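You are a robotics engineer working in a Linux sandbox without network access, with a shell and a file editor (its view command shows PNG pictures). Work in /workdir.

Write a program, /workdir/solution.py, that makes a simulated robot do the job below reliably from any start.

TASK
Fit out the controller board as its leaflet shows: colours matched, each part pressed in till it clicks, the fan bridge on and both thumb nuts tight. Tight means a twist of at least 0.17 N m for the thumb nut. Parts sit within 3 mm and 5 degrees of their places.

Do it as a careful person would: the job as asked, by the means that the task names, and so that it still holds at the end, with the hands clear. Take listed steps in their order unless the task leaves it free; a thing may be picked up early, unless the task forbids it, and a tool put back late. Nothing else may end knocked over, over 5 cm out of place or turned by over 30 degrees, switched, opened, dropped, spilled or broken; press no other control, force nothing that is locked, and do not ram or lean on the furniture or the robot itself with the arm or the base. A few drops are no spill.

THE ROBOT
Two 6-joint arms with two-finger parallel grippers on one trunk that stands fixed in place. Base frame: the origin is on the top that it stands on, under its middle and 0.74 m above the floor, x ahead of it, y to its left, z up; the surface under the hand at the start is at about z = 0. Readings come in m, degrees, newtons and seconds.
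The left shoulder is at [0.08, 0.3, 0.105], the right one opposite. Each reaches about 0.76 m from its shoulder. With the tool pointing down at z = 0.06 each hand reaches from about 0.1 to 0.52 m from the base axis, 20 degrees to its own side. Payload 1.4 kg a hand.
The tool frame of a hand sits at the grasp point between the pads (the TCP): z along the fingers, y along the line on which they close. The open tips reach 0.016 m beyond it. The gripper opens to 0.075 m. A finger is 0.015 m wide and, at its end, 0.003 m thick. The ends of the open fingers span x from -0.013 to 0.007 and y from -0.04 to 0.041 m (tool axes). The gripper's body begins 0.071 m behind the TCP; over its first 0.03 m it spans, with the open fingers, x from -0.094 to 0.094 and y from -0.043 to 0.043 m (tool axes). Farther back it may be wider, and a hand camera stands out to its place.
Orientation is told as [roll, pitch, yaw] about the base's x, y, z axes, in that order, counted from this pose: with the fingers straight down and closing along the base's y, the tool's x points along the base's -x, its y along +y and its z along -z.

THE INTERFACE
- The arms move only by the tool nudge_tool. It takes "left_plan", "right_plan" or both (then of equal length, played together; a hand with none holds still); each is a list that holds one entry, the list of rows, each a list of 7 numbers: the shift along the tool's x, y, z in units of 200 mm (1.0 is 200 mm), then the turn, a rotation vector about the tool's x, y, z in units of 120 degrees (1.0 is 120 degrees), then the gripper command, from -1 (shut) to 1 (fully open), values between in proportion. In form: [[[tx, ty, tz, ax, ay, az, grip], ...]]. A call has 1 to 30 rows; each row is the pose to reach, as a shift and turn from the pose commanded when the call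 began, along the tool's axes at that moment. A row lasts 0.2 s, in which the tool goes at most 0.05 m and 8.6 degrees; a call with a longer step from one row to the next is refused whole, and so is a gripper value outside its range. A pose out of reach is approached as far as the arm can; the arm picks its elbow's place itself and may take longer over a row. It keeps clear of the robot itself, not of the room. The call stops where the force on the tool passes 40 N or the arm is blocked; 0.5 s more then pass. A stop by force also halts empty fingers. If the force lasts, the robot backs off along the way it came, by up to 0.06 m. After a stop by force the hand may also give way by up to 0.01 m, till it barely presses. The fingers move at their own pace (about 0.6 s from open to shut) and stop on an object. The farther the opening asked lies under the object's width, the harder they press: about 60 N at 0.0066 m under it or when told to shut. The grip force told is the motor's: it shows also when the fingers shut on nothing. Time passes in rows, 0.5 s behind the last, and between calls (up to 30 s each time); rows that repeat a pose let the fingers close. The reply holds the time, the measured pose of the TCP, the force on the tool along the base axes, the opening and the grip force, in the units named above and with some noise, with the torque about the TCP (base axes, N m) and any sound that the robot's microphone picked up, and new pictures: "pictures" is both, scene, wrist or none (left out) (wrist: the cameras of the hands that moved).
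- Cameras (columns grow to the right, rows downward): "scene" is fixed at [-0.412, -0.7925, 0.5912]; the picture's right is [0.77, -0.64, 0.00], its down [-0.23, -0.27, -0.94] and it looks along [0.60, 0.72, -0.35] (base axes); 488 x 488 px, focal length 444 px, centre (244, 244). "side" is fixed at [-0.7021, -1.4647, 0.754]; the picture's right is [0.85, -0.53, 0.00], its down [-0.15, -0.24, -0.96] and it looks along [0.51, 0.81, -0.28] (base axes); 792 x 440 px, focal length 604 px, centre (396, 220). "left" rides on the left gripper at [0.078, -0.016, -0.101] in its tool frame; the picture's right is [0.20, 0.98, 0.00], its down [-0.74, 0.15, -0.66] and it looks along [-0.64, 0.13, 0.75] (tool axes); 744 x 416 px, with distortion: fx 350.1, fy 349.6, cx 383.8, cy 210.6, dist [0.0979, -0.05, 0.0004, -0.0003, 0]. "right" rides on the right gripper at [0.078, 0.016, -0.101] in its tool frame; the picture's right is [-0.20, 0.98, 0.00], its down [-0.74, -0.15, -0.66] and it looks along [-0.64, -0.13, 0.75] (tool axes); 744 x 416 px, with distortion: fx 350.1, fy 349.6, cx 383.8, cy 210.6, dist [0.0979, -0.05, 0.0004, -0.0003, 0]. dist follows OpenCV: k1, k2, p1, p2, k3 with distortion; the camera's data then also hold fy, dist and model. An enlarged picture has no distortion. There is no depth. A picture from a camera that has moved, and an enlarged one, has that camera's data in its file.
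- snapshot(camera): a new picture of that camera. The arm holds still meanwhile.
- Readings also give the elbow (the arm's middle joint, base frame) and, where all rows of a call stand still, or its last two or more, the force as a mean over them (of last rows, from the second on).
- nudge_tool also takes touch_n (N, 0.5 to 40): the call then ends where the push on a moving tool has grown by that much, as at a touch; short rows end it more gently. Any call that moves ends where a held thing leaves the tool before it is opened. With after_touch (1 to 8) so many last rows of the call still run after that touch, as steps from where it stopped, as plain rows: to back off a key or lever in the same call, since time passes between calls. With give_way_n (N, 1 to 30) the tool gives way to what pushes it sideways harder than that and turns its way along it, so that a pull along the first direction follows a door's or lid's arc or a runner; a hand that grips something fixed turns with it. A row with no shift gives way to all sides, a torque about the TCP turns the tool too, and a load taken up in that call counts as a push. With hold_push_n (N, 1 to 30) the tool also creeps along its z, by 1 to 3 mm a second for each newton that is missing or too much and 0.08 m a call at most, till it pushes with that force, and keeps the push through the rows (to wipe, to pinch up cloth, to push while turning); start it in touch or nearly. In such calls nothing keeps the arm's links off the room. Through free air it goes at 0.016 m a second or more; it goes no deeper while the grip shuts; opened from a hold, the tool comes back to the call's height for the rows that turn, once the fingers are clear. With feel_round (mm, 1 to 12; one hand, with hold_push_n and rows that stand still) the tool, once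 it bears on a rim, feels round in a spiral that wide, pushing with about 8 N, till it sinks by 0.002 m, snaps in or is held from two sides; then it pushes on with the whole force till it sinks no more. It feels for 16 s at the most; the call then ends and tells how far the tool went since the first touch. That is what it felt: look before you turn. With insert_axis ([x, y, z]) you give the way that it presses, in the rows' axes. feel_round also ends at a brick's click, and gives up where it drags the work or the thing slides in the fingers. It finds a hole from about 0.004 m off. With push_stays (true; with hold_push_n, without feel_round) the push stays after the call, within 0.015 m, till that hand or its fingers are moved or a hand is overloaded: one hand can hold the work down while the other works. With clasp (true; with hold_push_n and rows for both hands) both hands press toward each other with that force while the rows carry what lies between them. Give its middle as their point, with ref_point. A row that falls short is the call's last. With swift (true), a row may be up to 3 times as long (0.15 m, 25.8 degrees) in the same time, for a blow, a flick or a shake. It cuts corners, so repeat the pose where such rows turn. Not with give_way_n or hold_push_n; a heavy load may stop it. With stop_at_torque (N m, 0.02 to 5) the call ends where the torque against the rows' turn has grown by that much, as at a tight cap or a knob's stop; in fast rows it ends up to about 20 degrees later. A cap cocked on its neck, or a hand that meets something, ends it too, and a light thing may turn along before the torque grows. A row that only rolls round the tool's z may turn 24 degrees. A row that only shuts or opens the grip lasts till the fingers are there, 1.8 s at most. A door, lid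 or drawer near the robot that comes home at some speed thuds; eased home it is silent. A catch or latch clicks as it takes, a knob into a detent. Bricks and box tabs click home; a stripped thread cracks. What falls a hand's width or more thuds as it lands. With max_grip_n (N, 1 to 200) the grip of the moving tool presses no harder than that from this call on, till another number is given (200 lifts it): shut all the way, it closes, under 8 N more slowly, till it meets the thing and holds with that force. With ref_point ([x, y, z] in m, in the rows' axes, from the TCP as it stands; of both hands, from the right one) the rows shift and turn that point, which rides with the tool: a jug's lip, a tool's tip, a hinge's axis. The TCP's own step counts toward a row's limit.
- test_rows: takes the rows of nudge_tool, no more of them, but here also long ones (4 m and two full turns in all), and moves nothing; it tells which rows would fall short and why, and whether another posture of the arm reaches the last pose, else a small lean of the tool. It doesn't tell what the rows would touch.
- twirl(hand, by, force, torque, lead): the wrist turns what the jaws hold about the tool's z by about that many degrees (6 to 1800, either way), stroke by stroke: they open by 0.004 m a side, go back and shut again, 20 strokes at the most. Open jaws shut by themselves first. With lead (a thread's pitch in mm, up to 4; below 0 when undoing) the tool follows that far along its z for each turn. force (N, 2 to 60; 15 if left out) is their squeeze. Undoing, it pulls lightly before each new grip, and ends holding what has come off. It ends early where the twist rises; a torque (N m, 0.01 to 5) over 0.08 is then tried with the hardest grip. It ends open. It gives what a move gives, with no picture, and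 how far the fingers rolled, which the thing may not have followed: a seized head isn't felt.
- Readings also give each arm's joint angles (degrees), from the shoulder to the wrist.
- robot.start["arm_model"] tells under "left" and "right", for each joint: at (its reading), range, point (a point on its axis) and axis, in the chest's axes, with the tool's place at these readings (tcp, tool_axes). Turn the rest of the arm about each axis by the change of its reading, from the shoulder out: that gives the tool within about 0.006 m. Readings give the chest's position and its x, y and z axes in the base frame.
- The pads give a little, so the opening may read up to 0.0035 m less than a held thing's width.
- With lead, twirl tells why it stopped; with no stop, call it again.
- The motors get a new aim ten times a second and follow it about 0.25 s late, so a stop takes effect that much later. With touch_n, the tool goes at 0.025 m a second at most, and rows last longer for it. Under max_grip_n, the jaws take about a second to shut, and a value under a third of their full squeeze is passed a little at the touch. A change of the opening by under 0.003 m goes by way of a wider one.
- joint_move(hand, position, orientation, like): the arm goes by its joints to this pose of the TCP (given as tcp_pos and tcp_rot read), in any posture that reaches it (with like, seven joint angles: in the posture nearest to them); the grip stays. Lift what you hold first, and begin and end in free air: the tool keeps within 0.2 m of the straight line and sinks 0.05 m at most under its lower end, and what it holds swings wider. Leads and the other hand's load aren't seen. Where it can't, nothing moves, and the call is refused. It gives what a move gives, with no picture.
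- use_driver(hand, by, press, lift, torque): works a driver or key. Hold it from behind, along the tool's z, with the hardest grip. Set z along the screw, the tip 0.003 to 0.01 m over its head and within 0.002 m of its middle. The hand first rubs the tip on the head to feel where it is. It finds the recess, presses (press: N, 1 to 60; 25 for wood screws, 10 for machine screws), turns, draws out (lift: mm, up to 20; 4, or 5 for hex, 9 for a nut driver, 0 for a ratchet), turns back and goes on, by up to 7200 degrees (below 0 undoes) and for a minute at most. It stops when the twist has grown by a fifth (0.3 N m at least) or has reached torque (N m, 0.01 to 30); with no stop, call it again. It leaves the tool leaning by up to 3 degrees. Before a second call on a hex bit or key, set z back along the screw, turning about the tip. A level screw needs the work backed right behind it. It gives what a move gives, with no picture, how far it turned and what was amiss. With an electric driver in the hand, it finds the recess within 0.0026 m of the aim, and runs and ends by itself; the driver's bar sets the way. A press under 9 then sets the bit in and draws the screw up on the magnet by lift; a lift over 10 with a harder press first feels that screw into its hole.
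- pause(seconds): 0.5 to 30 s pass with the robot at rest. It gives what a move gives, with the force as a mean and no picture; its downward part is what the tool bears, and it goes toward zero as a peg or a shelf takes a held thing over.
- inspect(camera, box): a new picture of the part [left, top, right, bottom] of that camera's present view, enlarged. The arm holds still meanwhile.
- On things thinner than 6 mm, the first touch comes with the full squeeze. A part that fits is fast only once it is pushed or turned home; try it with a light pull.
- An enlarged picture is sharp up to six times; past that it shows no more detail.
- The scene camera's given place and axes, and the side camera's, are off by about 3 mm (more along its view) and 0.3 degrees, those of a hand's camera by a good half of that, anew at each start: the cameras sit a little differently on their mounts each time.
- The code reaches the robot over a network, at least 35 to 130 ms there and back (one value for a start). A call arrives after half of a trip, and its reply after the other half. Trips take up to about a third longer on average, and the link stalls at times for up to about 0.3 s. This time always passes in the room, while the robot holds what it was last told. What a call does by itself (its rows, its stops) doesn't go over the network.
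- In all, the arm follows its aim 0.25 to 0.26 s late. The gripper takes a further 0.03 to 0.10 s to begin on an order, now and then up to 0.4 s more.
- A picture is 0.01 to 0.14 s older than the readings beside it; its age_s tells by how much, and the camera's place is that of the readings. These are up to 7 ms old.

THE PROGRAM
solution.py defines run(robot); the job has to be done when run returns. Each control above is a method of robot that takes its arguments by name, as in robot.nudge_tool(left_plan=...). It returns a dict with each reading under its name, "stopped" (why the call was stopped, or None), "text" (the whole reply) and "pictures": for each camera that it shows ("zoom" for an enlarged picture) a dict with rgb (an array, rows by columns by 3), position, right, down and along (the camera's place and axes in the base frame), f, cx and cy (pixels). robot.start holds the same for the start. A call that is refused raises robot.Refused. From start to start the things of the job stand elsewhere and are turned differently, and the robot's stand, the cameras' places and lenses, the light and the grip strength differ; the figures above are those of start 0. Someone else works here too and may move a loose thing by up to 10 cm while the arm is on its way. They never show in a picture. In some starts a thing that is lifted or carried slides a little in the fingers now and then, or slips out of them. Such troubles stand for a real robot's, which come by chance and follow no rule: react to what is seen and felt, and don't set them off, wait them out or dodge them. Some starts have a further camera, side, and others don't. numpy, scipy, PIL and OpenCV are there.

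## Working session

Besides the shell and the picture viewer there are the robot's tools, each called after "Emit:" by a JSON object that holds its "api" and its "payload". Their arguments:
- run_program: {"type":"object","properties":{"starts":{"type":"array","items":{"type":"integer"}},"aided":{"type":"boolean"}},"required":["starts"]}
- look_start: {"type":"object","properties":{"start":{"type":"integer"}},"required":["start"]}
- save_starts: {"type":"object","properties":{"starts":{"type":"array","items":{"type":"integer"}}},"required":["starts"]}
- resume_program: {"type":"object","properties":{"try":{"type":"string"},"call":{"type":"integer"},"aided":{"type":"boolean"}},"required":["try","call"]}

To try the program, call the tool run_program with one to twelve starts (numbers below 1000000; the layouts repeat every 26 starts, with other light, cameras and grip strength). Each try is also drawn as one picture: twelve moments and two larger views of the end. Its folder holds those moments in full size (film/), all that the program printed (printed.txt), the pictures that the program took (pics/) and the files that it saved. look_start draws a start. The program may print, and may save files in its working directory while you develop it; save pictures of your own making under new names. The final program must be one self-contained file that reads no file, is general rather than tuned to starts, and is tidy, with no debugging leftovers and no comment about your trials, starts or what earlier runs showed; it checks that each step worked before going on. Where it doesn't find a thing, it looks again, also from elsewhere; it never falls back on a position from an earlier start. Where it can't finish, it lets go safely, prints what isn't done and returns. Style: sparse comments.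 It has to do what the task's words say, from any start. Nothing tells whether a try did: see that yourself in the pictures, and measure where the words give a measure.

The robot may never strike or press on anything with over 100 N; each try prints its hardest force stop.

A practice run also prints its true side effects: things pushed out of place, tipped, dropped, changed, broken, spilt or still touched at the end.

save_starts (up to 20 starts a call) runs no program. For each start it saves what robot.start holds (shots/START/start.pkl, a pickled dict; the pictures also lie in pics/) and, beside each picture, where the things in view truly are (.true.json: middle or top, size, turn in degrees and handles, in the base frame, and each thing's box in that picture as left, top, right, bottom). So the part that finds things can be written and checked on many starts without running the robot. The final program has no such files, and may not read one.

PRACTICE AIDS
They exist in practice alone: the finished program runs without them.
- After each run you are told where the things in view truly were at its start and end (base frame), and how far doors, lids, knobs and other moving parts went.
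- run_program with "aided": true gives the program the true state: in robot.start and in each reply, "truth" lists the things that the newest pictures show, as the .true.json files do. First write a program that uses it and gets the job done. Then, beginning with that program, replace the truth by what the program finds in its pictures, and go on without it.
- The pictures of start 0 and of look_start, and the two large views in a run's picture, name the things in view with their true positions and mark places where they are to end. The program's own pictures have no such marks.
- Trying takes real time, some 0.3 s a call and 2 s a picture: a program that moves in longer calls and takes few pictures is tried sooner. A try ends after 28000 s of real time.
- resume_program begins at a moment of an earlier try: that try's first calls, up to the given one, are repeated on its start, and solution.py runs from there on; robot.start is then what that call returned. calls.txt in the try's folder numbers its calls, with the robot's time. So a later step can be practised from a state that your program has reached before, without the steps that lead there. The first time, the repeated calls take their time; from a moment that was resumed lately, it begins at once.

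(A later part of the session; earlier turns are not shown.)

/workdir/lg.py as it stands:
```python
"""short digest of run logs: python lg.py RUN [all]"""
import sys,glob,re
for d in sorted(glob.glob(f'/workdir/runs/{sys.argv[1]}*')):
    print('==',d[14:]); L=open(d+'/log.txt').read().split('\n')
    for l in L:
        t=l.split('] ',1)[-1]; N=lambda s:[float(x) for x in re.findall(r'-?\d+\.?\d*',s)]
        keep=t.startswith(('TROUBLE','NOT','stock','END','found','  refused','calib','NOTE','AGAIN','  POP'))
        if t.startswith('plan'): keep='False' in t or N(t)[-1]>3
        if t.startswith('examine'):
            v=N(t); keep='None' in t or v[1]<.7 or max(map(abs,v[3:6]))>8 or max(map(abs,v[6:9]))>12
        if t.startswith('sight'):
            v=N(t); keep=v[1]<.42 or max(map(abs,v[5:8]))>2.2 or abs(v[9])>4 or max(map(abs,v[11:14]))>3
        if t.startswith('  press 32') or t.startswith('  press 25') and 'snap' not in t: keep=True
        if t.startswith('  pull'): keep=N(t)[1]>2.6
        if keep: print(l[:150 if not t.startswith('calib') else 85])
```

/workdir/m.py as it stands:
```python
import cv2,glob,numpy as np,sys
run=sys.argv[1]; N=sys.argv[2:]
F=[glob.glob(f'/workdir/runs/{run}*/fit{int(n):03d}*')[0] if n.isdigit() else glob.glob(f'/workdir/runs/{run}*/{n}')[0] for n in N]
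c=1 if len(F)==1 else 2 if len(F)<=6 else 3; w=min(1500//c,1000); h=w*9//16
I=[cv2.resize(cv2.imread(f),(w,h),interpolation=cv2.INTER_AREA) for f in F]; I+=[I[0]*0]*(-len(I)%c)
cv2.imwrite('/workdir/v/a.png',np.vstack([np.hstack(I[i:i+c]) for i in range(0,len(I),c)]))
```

Emit:
{"api": "run_program", "payload": {"starts": [47,48,51,84,87,92]}}

```text
start 47: the program ran to its end; ended at 1621 s after 669 calls; force stops 0; side effects: none; picture: runs/038_start47/film.png
truly, at the start (base frame, m): fan bridge middle [0.448, 0.2, 0.007], turned -90.0 degrees; red driver module middle [0.242, 0.356, 0.011], turned 93.0 degrees; red heat sink middle [0.493, 0.296, 0.009], turned -41.0 degrees; blue driver module middle [0.198, 0.099, 0.011], turned -97.0 degrees; yellow driver module middle [0.564, 0.475, 0.011], turned -122.0 degrees; yellow heat sink middle [0.511, 0.487, 0.009], turned -27.0 degrees; purple driver module middle [0.311, 0.359, 0.011], turned -72.0 degrees; purple heat sink middle [0.517, 0.26, 0.009], turned -91.0 degrees; terminal block middle [0.505, 0.115, 0.011], turned -22.0 degrees; terminal block middle [0.158, 0.278, 0.011], turned 80.0 degrees; terminal block middle [0.463, -0.013, 0.011], turned 167.0 degrees; processor module middle [0.437, 0.41, 0.01], turned 72.0 degrees; relay middle [0.507, 0.199, 0.016], turned -84.0 degrees; red fuse middle [0.548, -0.042, 0.015], turned -57.0 degrees; blue fuse middle [0.477, 0.026, 0.015], turned -113.0 degrees; yellow fuse middle [0.317, 0.02, 0.015], turned 68.0 degrees
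truly, at the end (base frame, m): fan bridge middle [0.366, 0.2, 0.057], turned -90.0 degrees; red driver module middle [0.367, 0.269, 0.023], turned -90.0 degrees; blue driver module middle [0.367, 0.223, 0.023], turned -90.0 degrees; yellow driver module middle [0.367, 0.177, 0.023], turned -90.0 degrees; purple driver module middle [0.367, 0.131, 0.023], turned -90.0 degrees; purple heat sink middle [0.372, 0.131, 0.039], turned 90.0 degrees; terminal block middle [0.271, 0.223, 0.023], turned -90.0 degrees; terminal block middle [0.271, 0.269, 0.023], turned -90.0 degrees; terminal block middle [0.271, 0.177, 0.023], turned -90.0 degrees; terminal block middle [0.271, 0.131, 0.023], turned -90.0 degrees; processor module middle [0.315, 0.266, 0.022], turned -90.0 degrees; relay middle [0.315, 0.204, 0.028], turned -90.0 degrees; red fuse middle [0.315, 0.162, 0.026], turned -90.0 degrees; blue fuse middle [0.315, 0.134, 0.026], turned -90.0 degrees; yellow fuse middle [0.315, 0.106, 0.026], turned 90.0 degrees; thumb nut middle [0.367, 0.302, 0.06], turned 65.0 degrees

start 48: the program ran to its end; ended at 1433 s after 588 calls; force stops 0; side effects: none; picture: runs/038_start48/film.png
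truly, at the start (base frame, m): fan bridge middle [0.448, 0.3, 0.007], turned -90.0 degrees; red heat sink middle [0.497, 0.32, 0.009], turned 3.0 degrees; blue driver module middle [0.213, 0.32, 0.011], turned -129.0 degrees; blue heat sink middle [0.4, 0.439, 0.009], turned -91.0 degrees; yellow driver module middle [0.322, 0.525, 0.011], turned 155.0 degrees; yellow heat sink middle [0.275, 0.444, 0.009], turned -53.0 degrees; purple driver module middle [0.177, 0.538, 0.011], turned -38.0 degrees; terminal block middle [0.515, 0.037, 0.011], turned 64.0 degrees; terminal block middle [0.505, 0.39, 0.011], turned 108.0 degrees; terminal block middle [0.439, 0.034, 0.011], turned -39.0 degrees; processor module middle [0.412, 0.504, 0.01], turned 116.0 degrees; relay middle [0.55, -0.01, 0.016], turned -164.0 degrees; red fuse middle [0.415, 0.111, 0.015], turned -144.0 degrees; blue fuse middle [0.332, 0.124, 0.015], turned 93.0 degrees; yellow fuse middle [0.137, 0.035, 0.015], turned -133.0 degrees; thumb nut middle [0.474, 0.144, 0.007], turned 122.0 degrees
truly, at the end (base frame, m): fan bridge middle [0.366, 0.3, 0.057], turned 90.0 degrees; red heat sink middle [0.372, 0.369, 0.039], turned -90.0 degrees; blue driver module middle [0.367, 0.323, 0.023], turned -90.0 degrees; yellow driver module middle [0.367, 0.277, 0.023], turned -90.0 degrees; yellow heat sink middle [0.372, 0.277, 0.039], turned -90.0 degrees; purple driver module middle [0.367, 0.231, 0.023], turned -90.0 degrees; terminal block middle [0.271, 0.323, 0.023], turned -90.0 degrees; terminal block middle [0.271, 0.277, 0.023], turned -91.0 degrees; terminal block middle [0.271, 0.369, 0.023], turned -90.0 degrees; terminal block middle [0.271, 0.231, 0.023], turned -90.0 degrees;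 processor module middle [0.315, 0.366, 0.022], turned -90.0 degrees; relay middle [0.315, 0.304, 0.028], turned -90.0 degrees; red fuse middle [0.315, 0.262, 0.026], turned -90.0 degrees; blue fuse middle [0.315, 0.234, 0.026], turned 90.0 degrees; yellow fuse middle [0.315, 0.206, 0.026], turned -90.0 degrees; thumb nut middle [0.367, 0.402, 0.06], turned -101.0 degrees

start 51: the program ran to its end; ended at 1418 s after 569 calls; force stops 0; side effects: none; picture: runs/038_start51/film.png
truly, at the start (base frame, m): fan bridge middle [0.375, -0.057, 0.007], turned -93.0 degrees; red driver module middle [0.093, 0.087, 0.011], turned 20.0 degrees; red heat sink middle [0.19, 0.084, 0.009], turned -171.0 degrees; blue driver module middle [0.133, -0.112, 0.011], turned -100.0 degrees; blue heat sink middle [0.286, 0.198, 0.009], turned -118.0 degrees; yellow driver module middle [0.417, 0.209, 0.011], turned 150.0 degrees; yellow heat sink middle [0.328, 0.178, 0.009], turned -156.0 degrees; purple driver module middle [0.329, 0.128, 0.011], turned -7.0 degrees; terminal block middle [0.262, -0.248, 0.011], turned 37.0 degrees; terminal block middle [0.463, -0.345, 0.011], turned 169.0 degrees; terminal block middle [0.363, -0.205, 0.011], turned -55.0 degrees; terminal block middle [0.018, -0.132, 0.011], turned 69.0 degrees; processor module middle [0.419, 0.145, 0.01], turned -134.0 degrees; relay middle [0.168, -0.006, 0.016], turned 45.0 degrees; red fuse middle [0.129, -0.062, 0.015], turned 113.0 degrees; blue fuse middle [0.456, -0.185, 0.015], turned 119.0 degrees
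truly, at the end (base frame, m): fan bridge middle [0.318, -0.05, 0.057], turned -90.0 degrees; red driver module middle [0.317, 0.019, 0.023], turned -90.0 degrees; red heat sink middle [0.322, 0.019, 0.039], turned -90.0 degrees; blue driver module middle [0.317, -0.027, 0.023], turned -90.0 degrees; blue heat sink middle [0.322, -0.027, 0.039], turned 90.0 degrees; yellow driver module middle [0.317, -0.073, 0.023], turned -90.0 degrees; yellow heat sink middle [0.322, -0.073, 0.039], turned 92.0 degrees; purple driver module middle [0.317, -0.119, 0.023], turned -90.0 degrees; terminal block middle [0.221, -0.073, 0.023], turned -90.0 degrees; terminal block middle [0.221, -0.119, 0.023], turned -90.0 degrees; terminal block middle [0.221, -0.027, 0.023], turned -90.0 degrees; terminal block middle [0.221, 0.019, 0.023], turned -90.0 degrees; processor module middle [0.265, 0.016, 0.022], turned -90.0 degrees; relay middle [0.265, -0.046, 0.028], turned -90.0 degrees; red fuse middle [0.265, -0.088, 0.026], turned 89.0 degrees; blue fuse middle [0.265, -0.116, 0.026], turned 91.0 degrees

start 84: the program ran to its end; ended at 1415 s after 594 calls; force stops 0; side effects: none; picture: runs/038_start84/film.png
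truly, at the start (base frame, m): fan bridge middle [0.443, -0.145, 0.007], turned -88.0 degrees; red driver module middle [0.235, 0.077, 0.011], turned 131.0 degrees; blue driver module middle [0.158, -0.096, 0.011], turned -147.0 degrees; blue heat sink middle [0.447, 0.07, 0.009], turned 2.0 degrees; yellow driver module middle [0.439, 0.194, 0.011], turned 64.0 degrees; purple driver module middle [0.132, 0.015, 0.011], turned -99.0 degrees; terminal block middle [0.366, -0.291, 0.011], turned 21.0 degrees; terminal block middle [0.448, -0.322, 0.011], turned -109.0 degrees; terminal block middle [0.217, -0.302, 0.011], turned -109.0 degrees; terminal block middle [0.32, -0.27, 0.011], turned 130.0 degrees; processor module middle [0.401, 0.052, 0.01], turned -94.0 degrees; relay middle [0.499, -0.137, 0.016], turned -132.0 degrees; red fuse middle [0.138, -0.317, 0.015], turned -7.0 degrees; blue fuse middle [0.477, -0.414, 0.015], turned -3.0 degrees; yellow fuse middle [0.433, -0.386, 0.015], turned -81.0 degrees; thumb nut middle [0.52, -0.248, 0.007], turned -29.0 degrees
truly, at the end (base frame, m): fan bridge middle [0.368, -0.1, 0.057], turned -90.0 degrees; red heat sink middle [0.372, -0.031, 0.039], turned -90.0 degrees; blue driver module middle [0.367, -0.077, 0.023], turned -90.0 degrees; yellow driver module middle [0.367, -0.123, 0.023], turned -90.0 degrees; purple driver module middle [0.367, -0.169, 0.023], turned -90.0 degrees; terminal block middle [0.271, -0.077, 0.023], turned -90.0 degrees; terminal block middle [0.271, -0.169, 0.023], turned -90.0 degrees; terminal block middle [0.271, -0.123, 0.023], turned -90.0 degrees; terminal block middle [0.271, -0.031, 0.023], turned -90.0 degrees; processor module middle [0.315, -0.034, 0.022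], turned -90.0 degrees; relay middle [0.315, -0.096, 0.028], turned -90.0 degrees; red fuse middle [0.315, -0.138, 0.026], turned 90.0 degrees; blue fuse middle [0.315, -0.166, 0.026], turned -90.0 degrees; yellow fuse middle [0.315, -0.194, 0.026], turned -90.0 degrees; thumb nut middle [0.367, -0.202, 0.06], turned 97.0 degrees; thumb nut middle [0.367, 0.002, 0.06], turned 153.0 degrees

start 87: the program ran to its end; ended at 1478 s after 613 calls; force stops 0; side effects: none; picture: runs/038_start87/film.png
truly, at the start (base frame, m): fan bridge middle [0.435, -0.221, 0.007], turned -83.0 degrees; red driver module middle [0.501, -0.101, 0.011], turned 158.0 degrees; red heat sink middle [0.341, 0.132, 0.009], turned 123.0 degrees; blue driver module middle [0.1, 0.123, 0.011], turned 130.0 degrees; blue heat sink middle [0.329, 0.095, 0.009], turned 127.0 degrees; yellow driver module middle [0.27, 0.035, 0.011], turned -92.0 degrees; yellow heat sink middle [0.18, 0.03, 0.009], turned -18.0 degrees; purple driver module middle [0.375, 0.061, 0.011], turned -94.0 degrees; purple heat sink middle [0.424, -0.073, 0.009], turned 102.0 degrees; terminal block middle [0.277, -0.25, 0.011], turned 122.0 degrees; terminal block middle [0.135, -0.268, 0.011], turned 166.0 degrees; terminal block middle [0.514, -0.302, 0.011], turned 21.0 degrees; terminal block middle [0.344, -0.27, 0.011], turned 162.0 degrees; processor module middle [0.49, -0.025, 0.01], turned -91.0 degrees; relay middle [0.44, 0.114, 0.016], turned 130.0 degrees; red fuse middle [0.191, -0.15, 0.015], turned -144.0 degrees
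truly, at the end (base frame, m): fan bridge middle [0.366, -0.1, 0.057], turned -90.0 degrees; red driver module middle [0.367, -0.031, 0.023], turned -90.0 degrees; red heat sink middle [0.372, -0.031, 0.039], turned 90.0 degrees; blue driver module middle [0.367, -0.077, 0.023], turned -90.0 degrees; blue heat sink middle [0.372, -0.077, 0.039], turned 90.0 degrees; yellow driver module middle [0.367, -0.123, 0.023], turned -90.0 degrees; yellow heat sink middle [0.372, -0.123, 0.039], turned -90.0 degrees; purple driver module middle [0.367, -0.169, 0.023], turned -90.0 degrees; purple heat sink middle [0.372, -0.169, 0.039], turned -90.0 degrees; terminal block middle [0.271, -0.031, 0.023], turned -90.0 degrees; terminal block middle [0.271, -0.077, 0.023], turned -90.0 degrees; terminal block middle [0.271, -0.169, 0.023], turned -90.0 degrees; terminal block middle [0.271, -0.123, 0.023], turned -90.0 degrees; processor module middle [0.315, -0.034, 0.022], turned -90.0 degrees; relay middle [0.315, -0.097, 0.028], turned -90.0 degrees; red fuse middle [0.315, -0.138, 0.026], turned -90.0 degrees

start 92: the program ran to its end; ended at 1383 s after 563 calls; force stops 0; side effects: none; picture: runs/038_start92/film.png
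truly, at the start (base frame, m): fan bridge middle [0.192, 0.227, 0.007], turned -82.0 degrees; red driver module middle [0.259, 0.447, 0.011], turned 165.0 degrees; red heat sink middle [0.129, 0.31, 0.009], turned 147.0 degrees; blue driver module middle [0.251, 0.563, 0.011], turned 176.0 degrees; blue heat sink middle [0.291, 0.528, 0.009], turned -117.0 degrees; yellow driver module middle [0.451, 0.591, 0.011], turned -106.0 degrees; yellow heat sink middle [0.196, 0.562, 0.009], turned 76.0 degrees; purple driver module middle [0.131, 0.375, 0.011], turned -136.0 degrees; purple heat sink middle [0.49, 0.403, 0.009], turned -1.0 degrees; terminal block middle [0.409, 0.322, 0.011], turned -85.0 degrees; terminal block middle [0.502, 0.046, 0.011], turned -84.0 degrees; terminal block middle [0.185, -0.006, 0.011], turned -58.0 degrees; terminal block middle [0.447, 0.292, 0.011], turned -131.0 degrees; processor module middle [0.44, 0.508, 0.01], turned 12.0 degrees; relay middle [0.454, 0.219, 0.016], turned 105.0 degrees; red fuse middle [0.121, 0.061, 0.015], turned -127.0 degrees
truly, at the end (base frame, m): fan bridge middle [0.367, 0.299, 0.057], turned -90.0 degrees; red driver module middle [0.367, 0.369, 0.023], turned -90.0 degrees; red heat sink middle [0.372, 0.369, 0.039], turned 90.0 degrees; blue driver module middle [0.367, 0.323, 0.023], turned -90.0 degrees; blue heat sink middle [0.372, 0.323, 0.039], turned 90.0 degrees; yellow driver module middle [0.367, 0.277, 0.023], turned -89.0 degrees; yellow heat sink middle [0.372, 0.277, 0.039], turned 91.0 degrees; purple driver module middle [0.367, 0.231, 0.023], turned -90.0 degrees; purple heat sink middle [0.372, 0.231, 0.039], turned 90.0 degrees; terminal block middle [0.271, 0.369,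 0.023], turned -90.0 degrees; terminal block middle [0.271, 0.277, 0.023], turned -91.0 degrees; terminal block middle [0.271, 0.231, 0.023], turned -90.0 degrees; terminal block middle [0.271, 0.323, 0.023], turned -90.0 degrees; processor module middle [0.315, 0.366, 0.022], turned -90.0 degrees; relay middle [0.315, 0.304, 0.028], turned -90.0 degrees; red fuse middle [0.315, 0.262, 0.026], turned -89.0 degrees
```

```bash
cd /workdir; cp -r src old/src_1105; cat runs/038_*/printed.txt; python lg.py 038 | grep -v refused | cut -c1-140; cat nut.py; python nut.py 038
```

```text
== 038_start47
[80 140s 193] calib [10, 7] rms [0.83, 1.18, 0.72, 0.21, 0.22, 0.23] stand [-0.9 -0. 
[80 140s 436] stock [('terminal block', 0.6, 1.0), ('red fuse', 0.59, 1.0), ('yellow driver module', 0.59, 1.0), ('terminal block', 0.53, -1
[85 183s 456] examine 1 red driver module None
[87 190s 461] found again [271.3 438.3  10.9] 0.8518 1.0
[87 190s 461] TROUBLE red driver module Failed('it is not where it was')
[117 260s 511] plan yellow driver module left (0, 0, -1, -30, 0, 0) final True cost 3.9
[157 351s 578] plan blue heat sink left (0, 0, 1, -40, 0, 0) final True cost 4.3
[160 361s 584] plan blue heat sink left (0, 0, 1, -45, 0, -1) final False cost 6.8
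[163 373s 590] TROUBLE blue heat sink Failed('the fingers met something')
[164 374s 593] plan blue heat sink left (0, 0, -1, -45, 0, -1) final False cost 6.8
[167 385s 600] TROUBLE blue heat sink Failed('the fingers met something')
[168 386s 602] plan blue heat sink left (0, 0, 1, -45, -10, 3) final False cost 7.0
[184 424s 626] examine 19 blue heat sink 0.86 0.88 [-9.8  0.3  0.1  0.  -0.   0.3]
[197 452s 646]   POP False
[203 462s 653] AGAIN blue driver module left False
[209 472s 658] AGAIN blue heat sink left True
[244 548s 716] examine 26 terminal block 1.05 0.98 [ -0.9   2.5   0.    0.   -0.  179.5]
[257 548s 723] plan terminal block left (0, 1, 1, 35, 0, 3) final False cost 4.7
[286 615s 776] examine 31 terminal block 1.05 0.97 [   1.8   -2.2   -1.     0.     0.  -171.8]
[317 682s 834] examine 36 terminal block 0.96 0.8 [ -0.1  -0.2 -21.1  45.2 173.6  -2.2]
[379 826s 960] plan red fuse right (0, 0, 1, -30, 0, 0) final True cost 4.5
[383 834s 966] examine 46 red fuse 0.93 0.47 [-8.1 -2.   0.4 -2.6  3.9 -0.2]
[383 834s 966] plan red fuse right (0, 0, 1, -30, 0, 0) final True cost 3.2
[391 852s 979] sight 48 0.34 51 0.88 1456 inhand [ 0.6  0.3  0.6  0.2 -0.4  0. ] host [-0.8 -1.5 -1.4  0.3  0.2  0.3]
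[414 906s 1021] TROUBLE red fuse Failed('it does not go in')
[416 910s 1025] sight 53 0.4 46 0.63 453 inhand [-0.3 -0.3 -0.3 -0.1  0.4 -0. ] host [ 0.7 -1.3 -0.5  0.   0.1  0.2]
[450 986s 1070] sight 58 0.31 27 0.8 705 inhand [-0.7  0.1 -0.4  0.   0.2  0.1] host [-1.2 -1.7 -1.4  0.1 -0.   0.2]
[669 1620s 1655] END 20 fitted 401 MB 169 cpu s
== 038_start48
[81 139s 193] calib [10, 6] rms [0.76, 0.96, 1.15, 0.3, 0.25, 0.19] stand [-4.1 -0.1 
[81 139s 445] stock [('relay', 0.58, 1.0)] 20
[100 218s 489] examine 3 blue driver module None
[105 233s 497] found again [143.8 296.3  10.9] 0.9266 1.0
[105 233s 497] TROUBLE blue driver module Failed('it is not where it was')
[167 376s 596] examine 13 blue heat sink 0.86 0.73 [ -0.   -1.5   0.    0.   -0.  -13.9]
[191 425s 635] plan purple heat sink left (0, 1, 1, 5, -20, 3) final False cost 6.2
[194 436s 641] examine 18 purple heat sink 0.38 0.45 [ 2.2  2.1 -0.   0.  -0.  75.4]
[199 448s 649] found again [594.5 526.3  10.8] 0.5956 0.9999
[199 448s 649] TROUBLE purple heat sink Failed('it is not where it was')
[201 450s 653] plan purple heat sink left (0, 1, 1, -35, -10, -1) final False cost 6.9
[209 469s 667] sight 21 0.56 105 0.0 0 inhand [-1.9 -0.4 -4.7 -0.1  7.  -0. ] host [0. 0. 0. 0. 0. 0.]
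[255 570s 746] plan terminal block left (0, 0, 1, -20, 0, 0) final False cost 3.7
[299 664s 829] examine 34 relay 1.0 0.78 [  3.6  -3.7   1.8  -0.1  -0.  -89.3]
[301 671s 834] plan relay right (0, 1, -1, -30, 0, 0) final False cost 4.9
[305 679s 841] plan relay right (0, 1, -1, -30, 0, 0) final False cost 4.9
[588 1432s 1485] END 20 fitted 387 MB 152 cpu s
== 038_start51
[83 144s 204] calib [9, 10] rms [1.54, 1.26, 1.31, 0.34, 0.3, 0.2] stand [-4.   0.1 -
[83 144s 463] stock [('terminal block', 0.58, 1.0), ('thumb nut', 0.54, 1.0)] 20
[141 305s 560] sight 8 0.7 342 0.84 760 inhand [-1.2 -0.4 -3.1 -0.1  0.1 -0.2] host [-1.9 -1.5  0.  -0.  -0.3  0. ]
[184 400s 624] sight 14 0.35 94 0.94 806 inhand [ 0.5 -0.1  0.2 -0.   1.1  0. ] host [-1.  -0.2  0.8 -0.3  0.2 -0.2]
[194 421s 642] sight 16 0.34 93 0.91 788 inhand [ 0.8 -0.3  0.7 -0.1  0.  -0.1] host [-0.4  0.   0.5 -0.3  0.2 -0.2]
[195 428s 646]   POP True
[202 440s 653] AGAIN yellow driver module left True
[208 449s 657] AGAIN yellow heat sink left False
[249 555s 731] examine 21 terminal block 1.02 0.95 [ -6.7   2.1  -0.7  -0.4  -5.6 177.5]
[569 1418s 1442] END 20 fitted 408 MB 146 cpu s
== 038_start84
[80 131s 189] calib [7, 10] rms [0.64, 0.61, 1.0, 0.24, 0.18, 0.15] stand [-3.3  0.1 
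[80 131s 443] stock [] 20
[259 565s 727] examine 25 terminal block 1.01 0.9 [ -0.6  -0.2   0.   -0.   -0.1 177.8]
[312 674s 824] plan red fuse right (0, 1, 1, 35, -20, -1) final False cost 8.0
[370 803s 939] examine 40 fan bridge 0.9 0.87 [ -8.5 -28.2  -0.3   0.   -0.    0.8]
[391 847s 979] examine 44 thumb nut 0.65 0.97 [ 0.1 -0.9 -2.4  0.4 -1.  -7.4]
[594 1415s 1431] END 20 fitted 405 MB 140 cpu s
== 038_start87
[79 134s 182] calib [7, 11] rms [0.71, 0.7, 1.06, 0.2, 0.2, 0.18] stand [-0.7 -0.  -1
[79 134s 455] stock [('yellow heat sink', 0.58, 1.0), ('terminal block', 0.56, -1.0), ('thumb nut', 0.43, 1.0)] 20
[161 352s 588]   press 25 [-1.3 -0.7 -1. ] [-1.6, 1.3, 21.6] []
[162 354s 589]   press 32 [-2.9  0.4 -7.4] [-2.0, 2.7, 26.5] []
[165 358s 594] sight 11 0.36 97 0.87 703 inhand [-0.1  0.2  0.3  0.  -0.6  0. ] host [-1.3  0.3 -0.3 -0.1  0.1 -0.2]
[169 367s 600]   press 25 [ 0.3 -0.7 -1. ] [-1.7, 0.3, 22.6] []
[170 368s 600]   press 32 [-1.3  0.7 -6.3] [-2.7, 1.6, 26.3] []
[173 373s 606] sight 12 0.4 121 0.88 761 inhand [ 0.5 -0.2  0.8 -0.1 -0.2 -0. ] host [-1.1  0.6 -0.5 -0.1  0.1 -0.2]
[239 528s 711] examine 22 terminal block 0.96 0.83 [ -1.6  -0.3 -21.1 174.  -40.2   0.9]
[288 633s 805] examine 29 relay None
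[290 638s 810] found again [466.3  60.8  16. ] 0.9143 1.0
[290 638s 810] TROUBLE relay Failed('it is not where it was')
[292 641s 813] examine 30 relay 0.99 0.61 [-2.3 -1.2  0.2  0.6  0.5 90.6]
[292 641s 815] plan relay left (0, 0, -1, 10, 0, 0) final False cost 3.4
[388 857s 1006] plan thumb nut right (0, 0, 1, 20, 0, 0) final False cost 6.0
[410 910s 1039] sight 50 0.41 44 0.91 141 inhand [-0.7  0.2 -0.6  0.   0.5 -0. ] host [-1.4  0.5 -0.7 -0.  -0.2 -0.4]
[613 1478s 1533] END 20 fitted 405 MB 155 cpu s
== 038_start92
[79 134s 167] calib [9, 6] rms [0.73, 0.81, 1.06, 0.26, 0.23, 0.16] stand [-4.5 -0.1 
[79 134s 423] stock [('terminal block', 0.85, 1.0), ('red fuse', 0.58, 1.0), ('terminal block', 0.57, 1.0)] 20
[129 272s 508] plan purple driver module left (0, 0, -1, 25, -10, -1) final False cost 8.8
[133 286s 518] examine 7 purple driver module None
[138 303s 529] found again [187.5 404.2  10.9] 0.9813 1.0
[138 303s 529] TROUBLE purple driver module Failed('it is not where it was')
[160 348s 563] plan red heat sink left (0, 0, 1, 35, 10, -1) final False cost 6.1
[168 369s 582] sight 12 0.39 107 0.0 0 inhand [-0.1 -0.3 -0.2 -0.2  0.2 -0.3] host [0. 0. 0. 0. 0. 0.]
[200 441s 631] examine 17 yellow heat sink 1.0 0.97 [ -0.5   0.9   0.    0.    0.  -74.1]
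[210 468s 650]   POP True
[217 479s 656] AGAIN yellow driver module left True
[223 488s 662] AGAIN yellow heat sink left False
[268 587s 740] examine 27 terminal block 0.95 0.83 [  1.2  -5.5   0.5  -0.    0.1 176.7]
[299 657s 801] examine 32 relay 1.02 0.92 [   0.3   -0.1   -1.4    0.     0.  -179.6]
[563 1383s 1404] END 20 fitted 396 MB 144 cpu s
import sys,glob,re
for d in sorted(glob.glob(f'/workdir/runs/{sys.argv[1]}*')):
    out=[]; 
    for l in open(d+'/log.txt'):
        t=l.split('] ',1)[-1].split()
        if t[0]=='pull': out.append(f'| pull {float(t[2]):.1f}')
        if t[0]=='stop': out.append('STOP' if 'torque' in l else 'LEFT')
        if t[0]=='twist' and t[1]=='3': out.append(t[2])
        if t[0]=='twist' and t[1]!='3' and float(t[2])>.16: out.append('*'+t[2])
    print(d[14:],*out)
038_start47 | pull 0.7 STOP 0.35 0.35 0.39 | pull 1.1 STOP 0.28 0.42
038_start48 | pull 0.9 STOP 0.24 0.33 0.3 0.39 | pull 0.7 STOP 0.26 0.38 0.36 0.39
038_start51 | pull 1.0 STOP 0.32 0.36 0.45 | pull 1.1 STOP 0.29 0.37 0.43
038_start84 | pull 1.4 STOP 0.26 0.48 | pull 0.9 STOP 0.33 0.29 0.33
038_start87 | pull 1.8 STOP 0.27 0.32 0.49 | pull 0.6 STOP 0.3 0.45
038_start92 | pull 1.2 STOP 0.29 0.41 | pull 1.0 STOP 0.25 0.41
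```

```bash
cd /workdir; sed -n '/^\[379 /,/^\[455 /p' runs/038_start47/log.txt | grep -v "every row" | cut -c1-150; sed -n '/^\[15[0-9] /,/^\[180 /p' runs/038_start87/log.txt | cut -c1-150 | head -32
```

```text
[379 826s 960] plan red fuse right (0, 0, 1, -30, 0, 0) final True cost 4.5
[383 834s 966] examine 46 red fuse 0.93 0.47 [-8.1 -2.   0.4 -2.6  3.9 -0.2]
[383 834s 966] plan red fuse right (0, 0, 1, -30, 0, 0) final True cost 3.2
[385 839s 970] examine 47 red fuse 0.89 0.48 [ 0.4  1.8  0.1 -0.2  0.4  0. ]
[387 844s 972] picked [-1.  -0.3 -0.1] gap 0.008 w 0.009
[391 852s 979]   rival 0.34 0.42
[391 852s 979] sight 48 0.34 51 0.88 1456 inhand [ 0.6  0.3  0.6  0.2 -0.4  0. ] host [-0.8 -1.5 -1.4  0.3  0.2  0.3]
[392 858s 983] entered [ 0.9  1.6  9.8  0.8 -0.5  0.2] [0.4, 5.3, 5.5] False
[393 859s 984]   press 9 [-1.3  1.7  7.5] [-1.5, -4.8, 6.6] []
[396 863s 989]   rival 0.44 0.45
[396 863s 989] sight 49 0.44 63 0.89 1494 inhand [ 0.   0.3  0.4  0.2  0.7 -0. ] host [-0.2 -1.6 -1.1  0.3  0.1  0.3]
[397 869s 993] entered [ 0.8  1.7  9.5  0.9 -0.5 -0.1] [1.2, 5.2, 6.9] False
[398 870s 994]   press 9 [-0.7  1.7  7.2] [1.8, 3.7, 9.8] []
[401 875s 998]   rival 0.48 0.49
[401 875s 998] sight 50 0.48 62 0.88 1503 inhand [ 0.3  0.   0.4  0.   0.1 -0.1] host [-0.4 -2.  -1.6  0.3  0.2  0.3]
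[402 881s 1002] entered [ 1.   1.7  9.   0.6 -0.7  0.2] [1.7, 4.9, 4.9] False
[403 882s 1003]   press 9 [-0.3  1.6  6.5] [0.2, 0.8, 9.0] []
[406 886s 1007] sight 51 0.55 71 0.88 1548 inhand [-0.3  0.1  0.   0.1  0.5 -0.1] host [-0.8 -1.6 -1.5  0.3  0.2  0.3]
[407 892s 1011] entered [ 0.6 -0.6  8.6  0.2 -0.6  0.3] [1.4, 6.8, 6.3] False
[408 893s 1011]   press 9 [-1.9 -0.3  6.5] [0.2, 2.5, 9.1] []
[411 897s 1016]   rival 0.54 0.54
[411 897s 1016] sight 52 0.54 70 0.89 1548 inhand [ 0.   0.2  0.2  0.1  0.1 -0.1] host [-0.9 -1.5 -1.7  0.3  0.2  0.3]
[412 903s 1019] entered [ 0.8  2.   8.6  0.8 -0.7  0.1] [-0.2, 2.7, 5.5] False
[413 904s 1020]   press 9 [-1.6  2.7  6.8] [2.0, 7.2, 10.1] []
[414 906s 1021] TROUBLE red fuse Failed('it does not go in')
[416 910s 1025]   rival 0.4 0.43
[416 910s 1025] sight 53 0.4 46 0.63 453 inhand [-0.3 -0.3 -0.3 -0.1  0.4 -0. ] host [ 0.7 -1.3 -0.5  0.   0.1  0.2]
[423 925s 1031] plan red fuse left (0, 0, 1, 0, 0, 0) final True cost 0.1
[427 933s 1036] examine 54 red fuse 0.96 0.8 [ 6.8  2.6  0.  -0.   0.  -0.2]
[427 933s 1036] plan red fuse left (0, 0, 1, 0, 0, 0) final True cost 0.1
[429 936s 1038] examine 55 red fuse 0.98 0.83 [-0.3 -0.4 -0.   0.   0.  -0.2]
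[431 941s 1041] picked [ 0.3 -0.2  0.3] gap 0.0079 w 0.009
[434 946s 1045] sight 56 0.72 88 0.86 1054 inhand [-0.2 -0.1  0.2 -0.2  1.  -0. ] host [-0.8  0.5 -0.2  0.  -0.1  0. ]
[435 952s 1049] entered [-0.4 -0.4  5.6 -0.2  0.1  0.1] [1.2, -0.2, 6.2] False
[436 953s 1050]   press 9 [-0.6 -0.4  4.9] [-0.2, 0.3, 7.2] []
[437 954s 1051]   press 19 [ 0.  -0.  -0.7] [0.2, 0.0, 14.1] ['heard: snap']
[440 957s 1053] CHECKPOINT 15 call 440
[441 962s 1056] plan blue fuse right (0, 0, -1, 20, 0, 0) final True cost 0.5
[445 974s 1062] examine 57 blue fuse 0.85 0.73 [ 3.2 -2.1 -1.3  0.8 -2.   3.1]
[447 979s 1065] picked [ 1.  -0.9 -0.9] gap 0.008 w 0.009
[450 986s 1070]   rival 0.31 0.32
[450 986s 1070] sight 58 0.31 27 0.8 705 inhand [-0.7  0.1 -0.4  0.   0.2  0.1] host [-1.2 -1.7 -1.4  0.1 -0.   0.2]
[451 992s 1074] entered [ 0.7 -0.1  7.4  0.1 -0.6 -0.1] [1.2, 2.9, 4.4] False
[452 993s 1075]   press 9 [-2.   0.6  3.4] [0.1, 1.1, 8.3] []
[453 994s 1076]   press 19 [-4.6  0.1 -4. ] [0.4, 1.8, 15.3] ['heard: snap']
[456 998s 1079] CHECKPOINT 16 call 456
[458 1010s 1084] plan yellow fuse left (0, 0, 1, 0, 0, 0) final True cost 0.1
[462 1017s 1088] examine 59 yellow fuse 0.95 0.79 [-0.   0.5  0.1  0.  -0.   0.7]
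[464 1022s 1091] picked [ 0.7 -0.4  0.3] gap 0.008 w 0.009
[467 1027s 1095] sight 60 0.83 95 0.93 896 inhand [ 0.4  0.   0.2 -0.2  0.2  0.1] host [-1.4  0.2  0.3  0.1 -0.1 -0. ]
[468 1032s 1098] entered [ 1.  -0.2  4.6 -0.3 -0.2  0.2] [5.0, -3.3, 5.6] False
[469 1033s 1099]   press 9 [1.1 0.4 3. ] [0.8, -0.5, 7.7] []
[470 1034s 1100]   press 19 [ 1.8  1.1 -2.5] [-1.5, -0.6, 14.8] ['heard: snap']
[473 1038s 1102] CHECKPOINT 17 call 473
[473 1038s 1102] plan fan bridge left (0, 1, 1, 0, 0, 0) final True cost 0.1
[476 1046s 1107] examine 61 fan bridge 0.96 0.97 [-1.4 -1.7 -0.1 -0.1 -0.2  0.3]
[479 1053s 1110] picked [-0.2 -0.1 -0.8] gap 0.0395 w 0.0397
[482 1059s 1114] sight 62 0.91 371 0.75 908 inhand [ 0.2 -0.6  0.4 -0.2 -0.2 -0.2] host [-0.   0.7 -0.2  0.  -0.2  0.1]
[483 1065s 1118] entered [-1.1  0.   0.9  0.  -0.  -0.1] [0.4, 0.4, 0.9] False
[485 1066s 1119] sight 63 0.89 320 0.74 835 inhand [ 0.   0.  -0.3 -0.1  0.   0. ] host [-0.6  0.1  0.1  0.  -0.2 -0.1]
[485 1066s 1119]   home [-0.7  0.4 -0.5 -0.1 -0.1 -0. ]
[488 1070s 1122] CHECKPOINT 18 call 488
[488 1070s 1123] plan thumb nut left (0, 0, 1, 0, 0, 0) final True cost 0.5
[490 1075s 1126] examine 64 thumb nut 0.82 0.97 [-0.1 -1.2 -1.  -0.   0.7  0.2]
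[492 1080s 1128] picked [-0.5  0.3  0.6] gap 0.0231 w 0.0245
[496 1089s 1136]   rival 0.42 0.42
[496 1089s 1136] sight 65 0.42 45 0.89 114 inhand [-0.2  0.4 -0.7  0.1 -0.2 -0. ] host [-1.2  1.1 -0.6 -0.  -0.1 -0.3]
[497 1095s 1140] entered [ 1.4 -0.2  2.1 -0.  -0.3  0.1] [2.3, 0.0, 1.9] False
[500 1103s 1147]   pull 37 0.7058
[507 1121s 1158]   twist 24 0.09 0.08 [-3.6  0.4  0.4]
[508 1127s 1163]   twist 24 0.06 0.085 [ 1.   3.3 -0.2]
[514 1145s 1174]   twist 24 0.06 0.08 [-3.4  0.2  0.4]
[515 1150s 1178]   twist 24 0.07 0.07 [ 0.9  3.1 -0.4]
[521 1168s 1190]   twist 24 0.1 0.07 [-3.1  0.6  0.3]
[522 1174s 1196]   twist 24 0.11 0.075 [ 0.6  3.4 -0.5]
[528 1192s 1209]   twist 24 0.08 0.08 [-3.5  0.6 -0. ]
[529 1198s 1215]   twist 24 0.1 0.08 [ 0.7  3.1 -0.4]
[535 1216s 1229]   twist 24 0.11 0.08 [-3.8  0.8  0.6]
[536 1221s 1235]   twist 24 0.12 0.085 [0.9 3.5 0. ]
[542 1239s 1249]   twist 24 0.08 0.09 [-3.1  0.5  0.4]
[543 1245s 1255]   twist 24 0.09 0.085 [ 0.7  2.3 -0.5]
[549 1264s 1270]   twist 24 0.11 0.09 [-3.   0.5 -0.3]
[550 1269s 1276]   twist 24 0.05 0.09 [ 0.4  2.3 -0.9]
[556 1288s 1290]   twist 24 0.09 0.09 [-3.2  0.6 -0.7]
[557 1294s 1296]   twist 24 0.0 0.09 [ 0.7  2.8 -1.2]
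[563 1314s 1312]   twist 24 0.08 0.09 [-3.1  0.5  0.1]
[564 1317s 1316]   stop stopped in row 8 (left hand): the torque grew by the amount  [-2.7  2.1  0. ]
[571 1330s 1325]   twist 3 0.35 0.085 [ 0.5 -1.8  0.9]
[572 1331s 1327]   twist 3 0.35 0.085 [ 0.2 -1.8  0.9]
[573 1332s 1330]   twist 3 0.39 0.085 [ 0.  -2.1  0.9]
[576 1336s 1333] CHECKPOINT 19 call 576
[576 1336s 1333] plan thumb nut left (0, 0, 1, 0, 0, 0) final True cost 1.2
[580 1349s 1342] examine 66 thumb nut 0.78 0.94 [-2.6  3.8  2.  -0.5  0.4  0.2]
[582 1354s 1345] picked [-0.3 -1.3  1. ] gap 0.0236 w 0.0245
[586 1366s 1359] sight 67 0.77 83 0.69 473 inhand [ 0.7  0.4  0.1  0.1 -0.4  0. ] host [-0.6  0.6 -0.5 -0.  -0.4 -0.1]
[587 1372s 1366] entered [ 1.4  0.4  1.3 -0.1 -0.4  0. ] [0.3, -0.8, 2.8] False
[590 1380s 1376]   pull 41 1.097
[597 1397s 1393]   twist 24 0.09 0.08 [-3.2  1.9 -0.1]
[598 1403s 1400]   twist 24 0.08 0.085 [ 1.6  2.  -0.6]
[604 1421s 1415]   twist 24 0.11 0.08 [-2.8  2.   0.2]
[605 1427s 1422]   twist 24 0.09 0.085 [ 1.8  2.1 -0.8]
[611 1446s 1441]   twist 24 0.15 0.09 [-3.3  2.  -0.3]
[612 1451s 1448]   twist 24 0.09 0.09 [ 1.9  2.2 -1. ]
[619 1472s 1466]   twist 24 0.09 0.09 [-3.   1.8 -0.3]
[620 1477s 1475]   twist 24 0.09 0.09 [ 0.9  1.1 -1.1]
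[626 1495s 1494]   twist 24 0.11 0.09 [-2.1  1.2  0.3]
[627 1501s 1504]   twist 24 0.08 0.09 [ 1.   1.7 -0.5]
[633 1519s 1528]   twist 24 0.11 0.09 [-3.   1.9 -0.1]
[634 1524s 1539]   twist 24 0.09 0.09 [ 1.7  2.  -0.9]
[640 1542s 1562]   twist 24 0.07 0.09 [-2.   1.8 -0. ]
[641 1548s 1571]   twist 24 0.09 0.09 [ 0.7  1.7 -0.7]
[647 1567s 1596]   twist 24 0.06 0.09 [-2.5  1.1  0.4]
[648 1573s 1605]   twist 24 0.12 0.09 [ 1.   1.8 -0.3]
[654 1591s 1624]   twist 24 0.13 0.09 [-2.2  1.4 -0.4]
[655 1595s 1631]   stop stopped in row 9 (left hand): the torque grew by the amount  [-1.6  2.2 -0.4]
[663 1609s 1646]   twist 3 0.28 0.09 [-1.5 -1.6 -0.6]
[664 1610s 1648]   twist 3 0.42 0.09 [-1.3 -1.1 -0.5]
[669 1620s 1655] END 20 fitted 401 MB 169 cpu s
[150 327s 569] examine 9 red heat sink 1.06 0.97 [-1.4  3.5 -0.2  0.   0.  -0.5]
[154 337s 575] picked [-0.1  0.5 -0.3] gap 0.0129 w 0.014
[157 343s 581]   rival 0.42 0.44
[157 343s 582] sight 10 0.42 96 0.89 782 inhand [ 0.8  0.4  0.4  0.1 -0.3  0.1] host [-1.   0.4 -0.3 -0.2  0.1 -0.2]
[158 349s 585] entered [ 0.2 -0.4  4.2 -0.4 -0.1  0. ] [2.7, -3.2, 4.8] False
[159 350s 586]   press 9 [-0.3 -0.4  2.6] [1.2, -1.2, 10.3] []
[160 351s 587]   press 19 [-0.6 -0.5  0.6] [-2.2, 1.4, 16.3] []
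[161 352s 588]   press 25 [-1.3 -0.7 -1. ] [-1.6, 1.3, 21.6] []
[162 354s 589]   press 32 [-2.9  0.4 -7.4] [-2.0, 2.7, 26.5] []
[165 358s 593]   rival 0.36 0.43
[165 358s 594] sight 11 0.36 97 0.87 703 inhand [-0.1  0.2  0.3  0.  -0.6  0. ] host [-1.3  0.3 -0.3 -0.1  0.1 -0.2]
[166 364s 597] entered [ 0.8 -1.   3.7 -0.2 -0.3 -0.1] [-0.5, 1.5, 3.3] False
[167 365s 598]   press 9 [ 0.4 -1.   2.2] [-2.4, 2.2, 7.5] []
[168 366s 599]   press 19 [ 0.3 -1.1  0.5] [2.2, -2.8, 18.7] []
[169 367s 600]   press 25 [ 0.3 -0.7 -1. ] [-1.7, 0.3, 22.6] []
[170 368s 600]   press 32 [-1.3  0.7 -6.3] [-2.7, 1.6, 26.3] []
[173 373s 605]   rival 0.4 0.53
[173 373s 606] sight 12 0.4 121 0.88 761 inhand [ 0.5 -0.2  0.8 -0.1 -0.2 -0. ] host [-1.1  0.6 -0.5 -0.1  0.1 -0.2]
[174 379s 610] entered [-0.4  0.7 -0.5  0.2  0.1  0. ] [-2.1, 2.2, -0.7] True
[177 383s 612] CHECKPOINT 5 call 177
[179 389s 616] plan blue heat sink right (0, 0, 1, -10, 0, 0) final True cost 0.5
[183 396s 620] examine 13 blue heat sink 1.05 0.96 [ 0.1  2.6  0.4  0.   0.  -4.8]
[187 406s 624] picked [0.4 0.3 0.3] gap 0.013 w 0.014
[190 412s 630] sight 14 0.84 318 0.93 683 inhand [-0.2 -0.4 -0.9 -0.   0.3  0.1] host [ 0.2  0.2  0.4  0.  -0.1 -0.1]
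[191 417s 633] entered [ 0.4 -0.5  1.3 -0.  -0.2 -0.2] [-1.1, -0.8, -0.1] False
[192 418s 634]   press 9 [-0.2 -0.  -0.7] [1.0, 1.1, 8.3] ['heard: snap']
[195 422s 636] CHECKPOINT 6 call 195
[197 425s 638] examine 15 yellow heat sink 0.95 0.91 [-0.1 -0.3 -0.2  0.  -0.  -4.8]
[197 425s 639] plan yellow heat sink right (0, 0, 1, 0, 0, 0) final True cost 0.1
[199 431s 643] examine 16 yellow heat sink 0.95 0.92 [ 1.   0.8  0.   0.   0.  -0.1]
[201 436s 645] picked [-0.3 -0.3  0.2] gap 0.0131 w 0.014
[204 444s 651] sight 17 0.76 314 0.92 773 inhand [-1.2 -0.4 -0.9 -0.1  0.7 -0. ] host [-0.7  0.1  0.5  0.  -0.   0.1]
```

```bash
cd /workdir; python m.py 038_start47 47 48 49 52 57 58; cp v/a.png v/b.png; python m.py 038_start87 9 10 11 12
```

```text
(no output)
```

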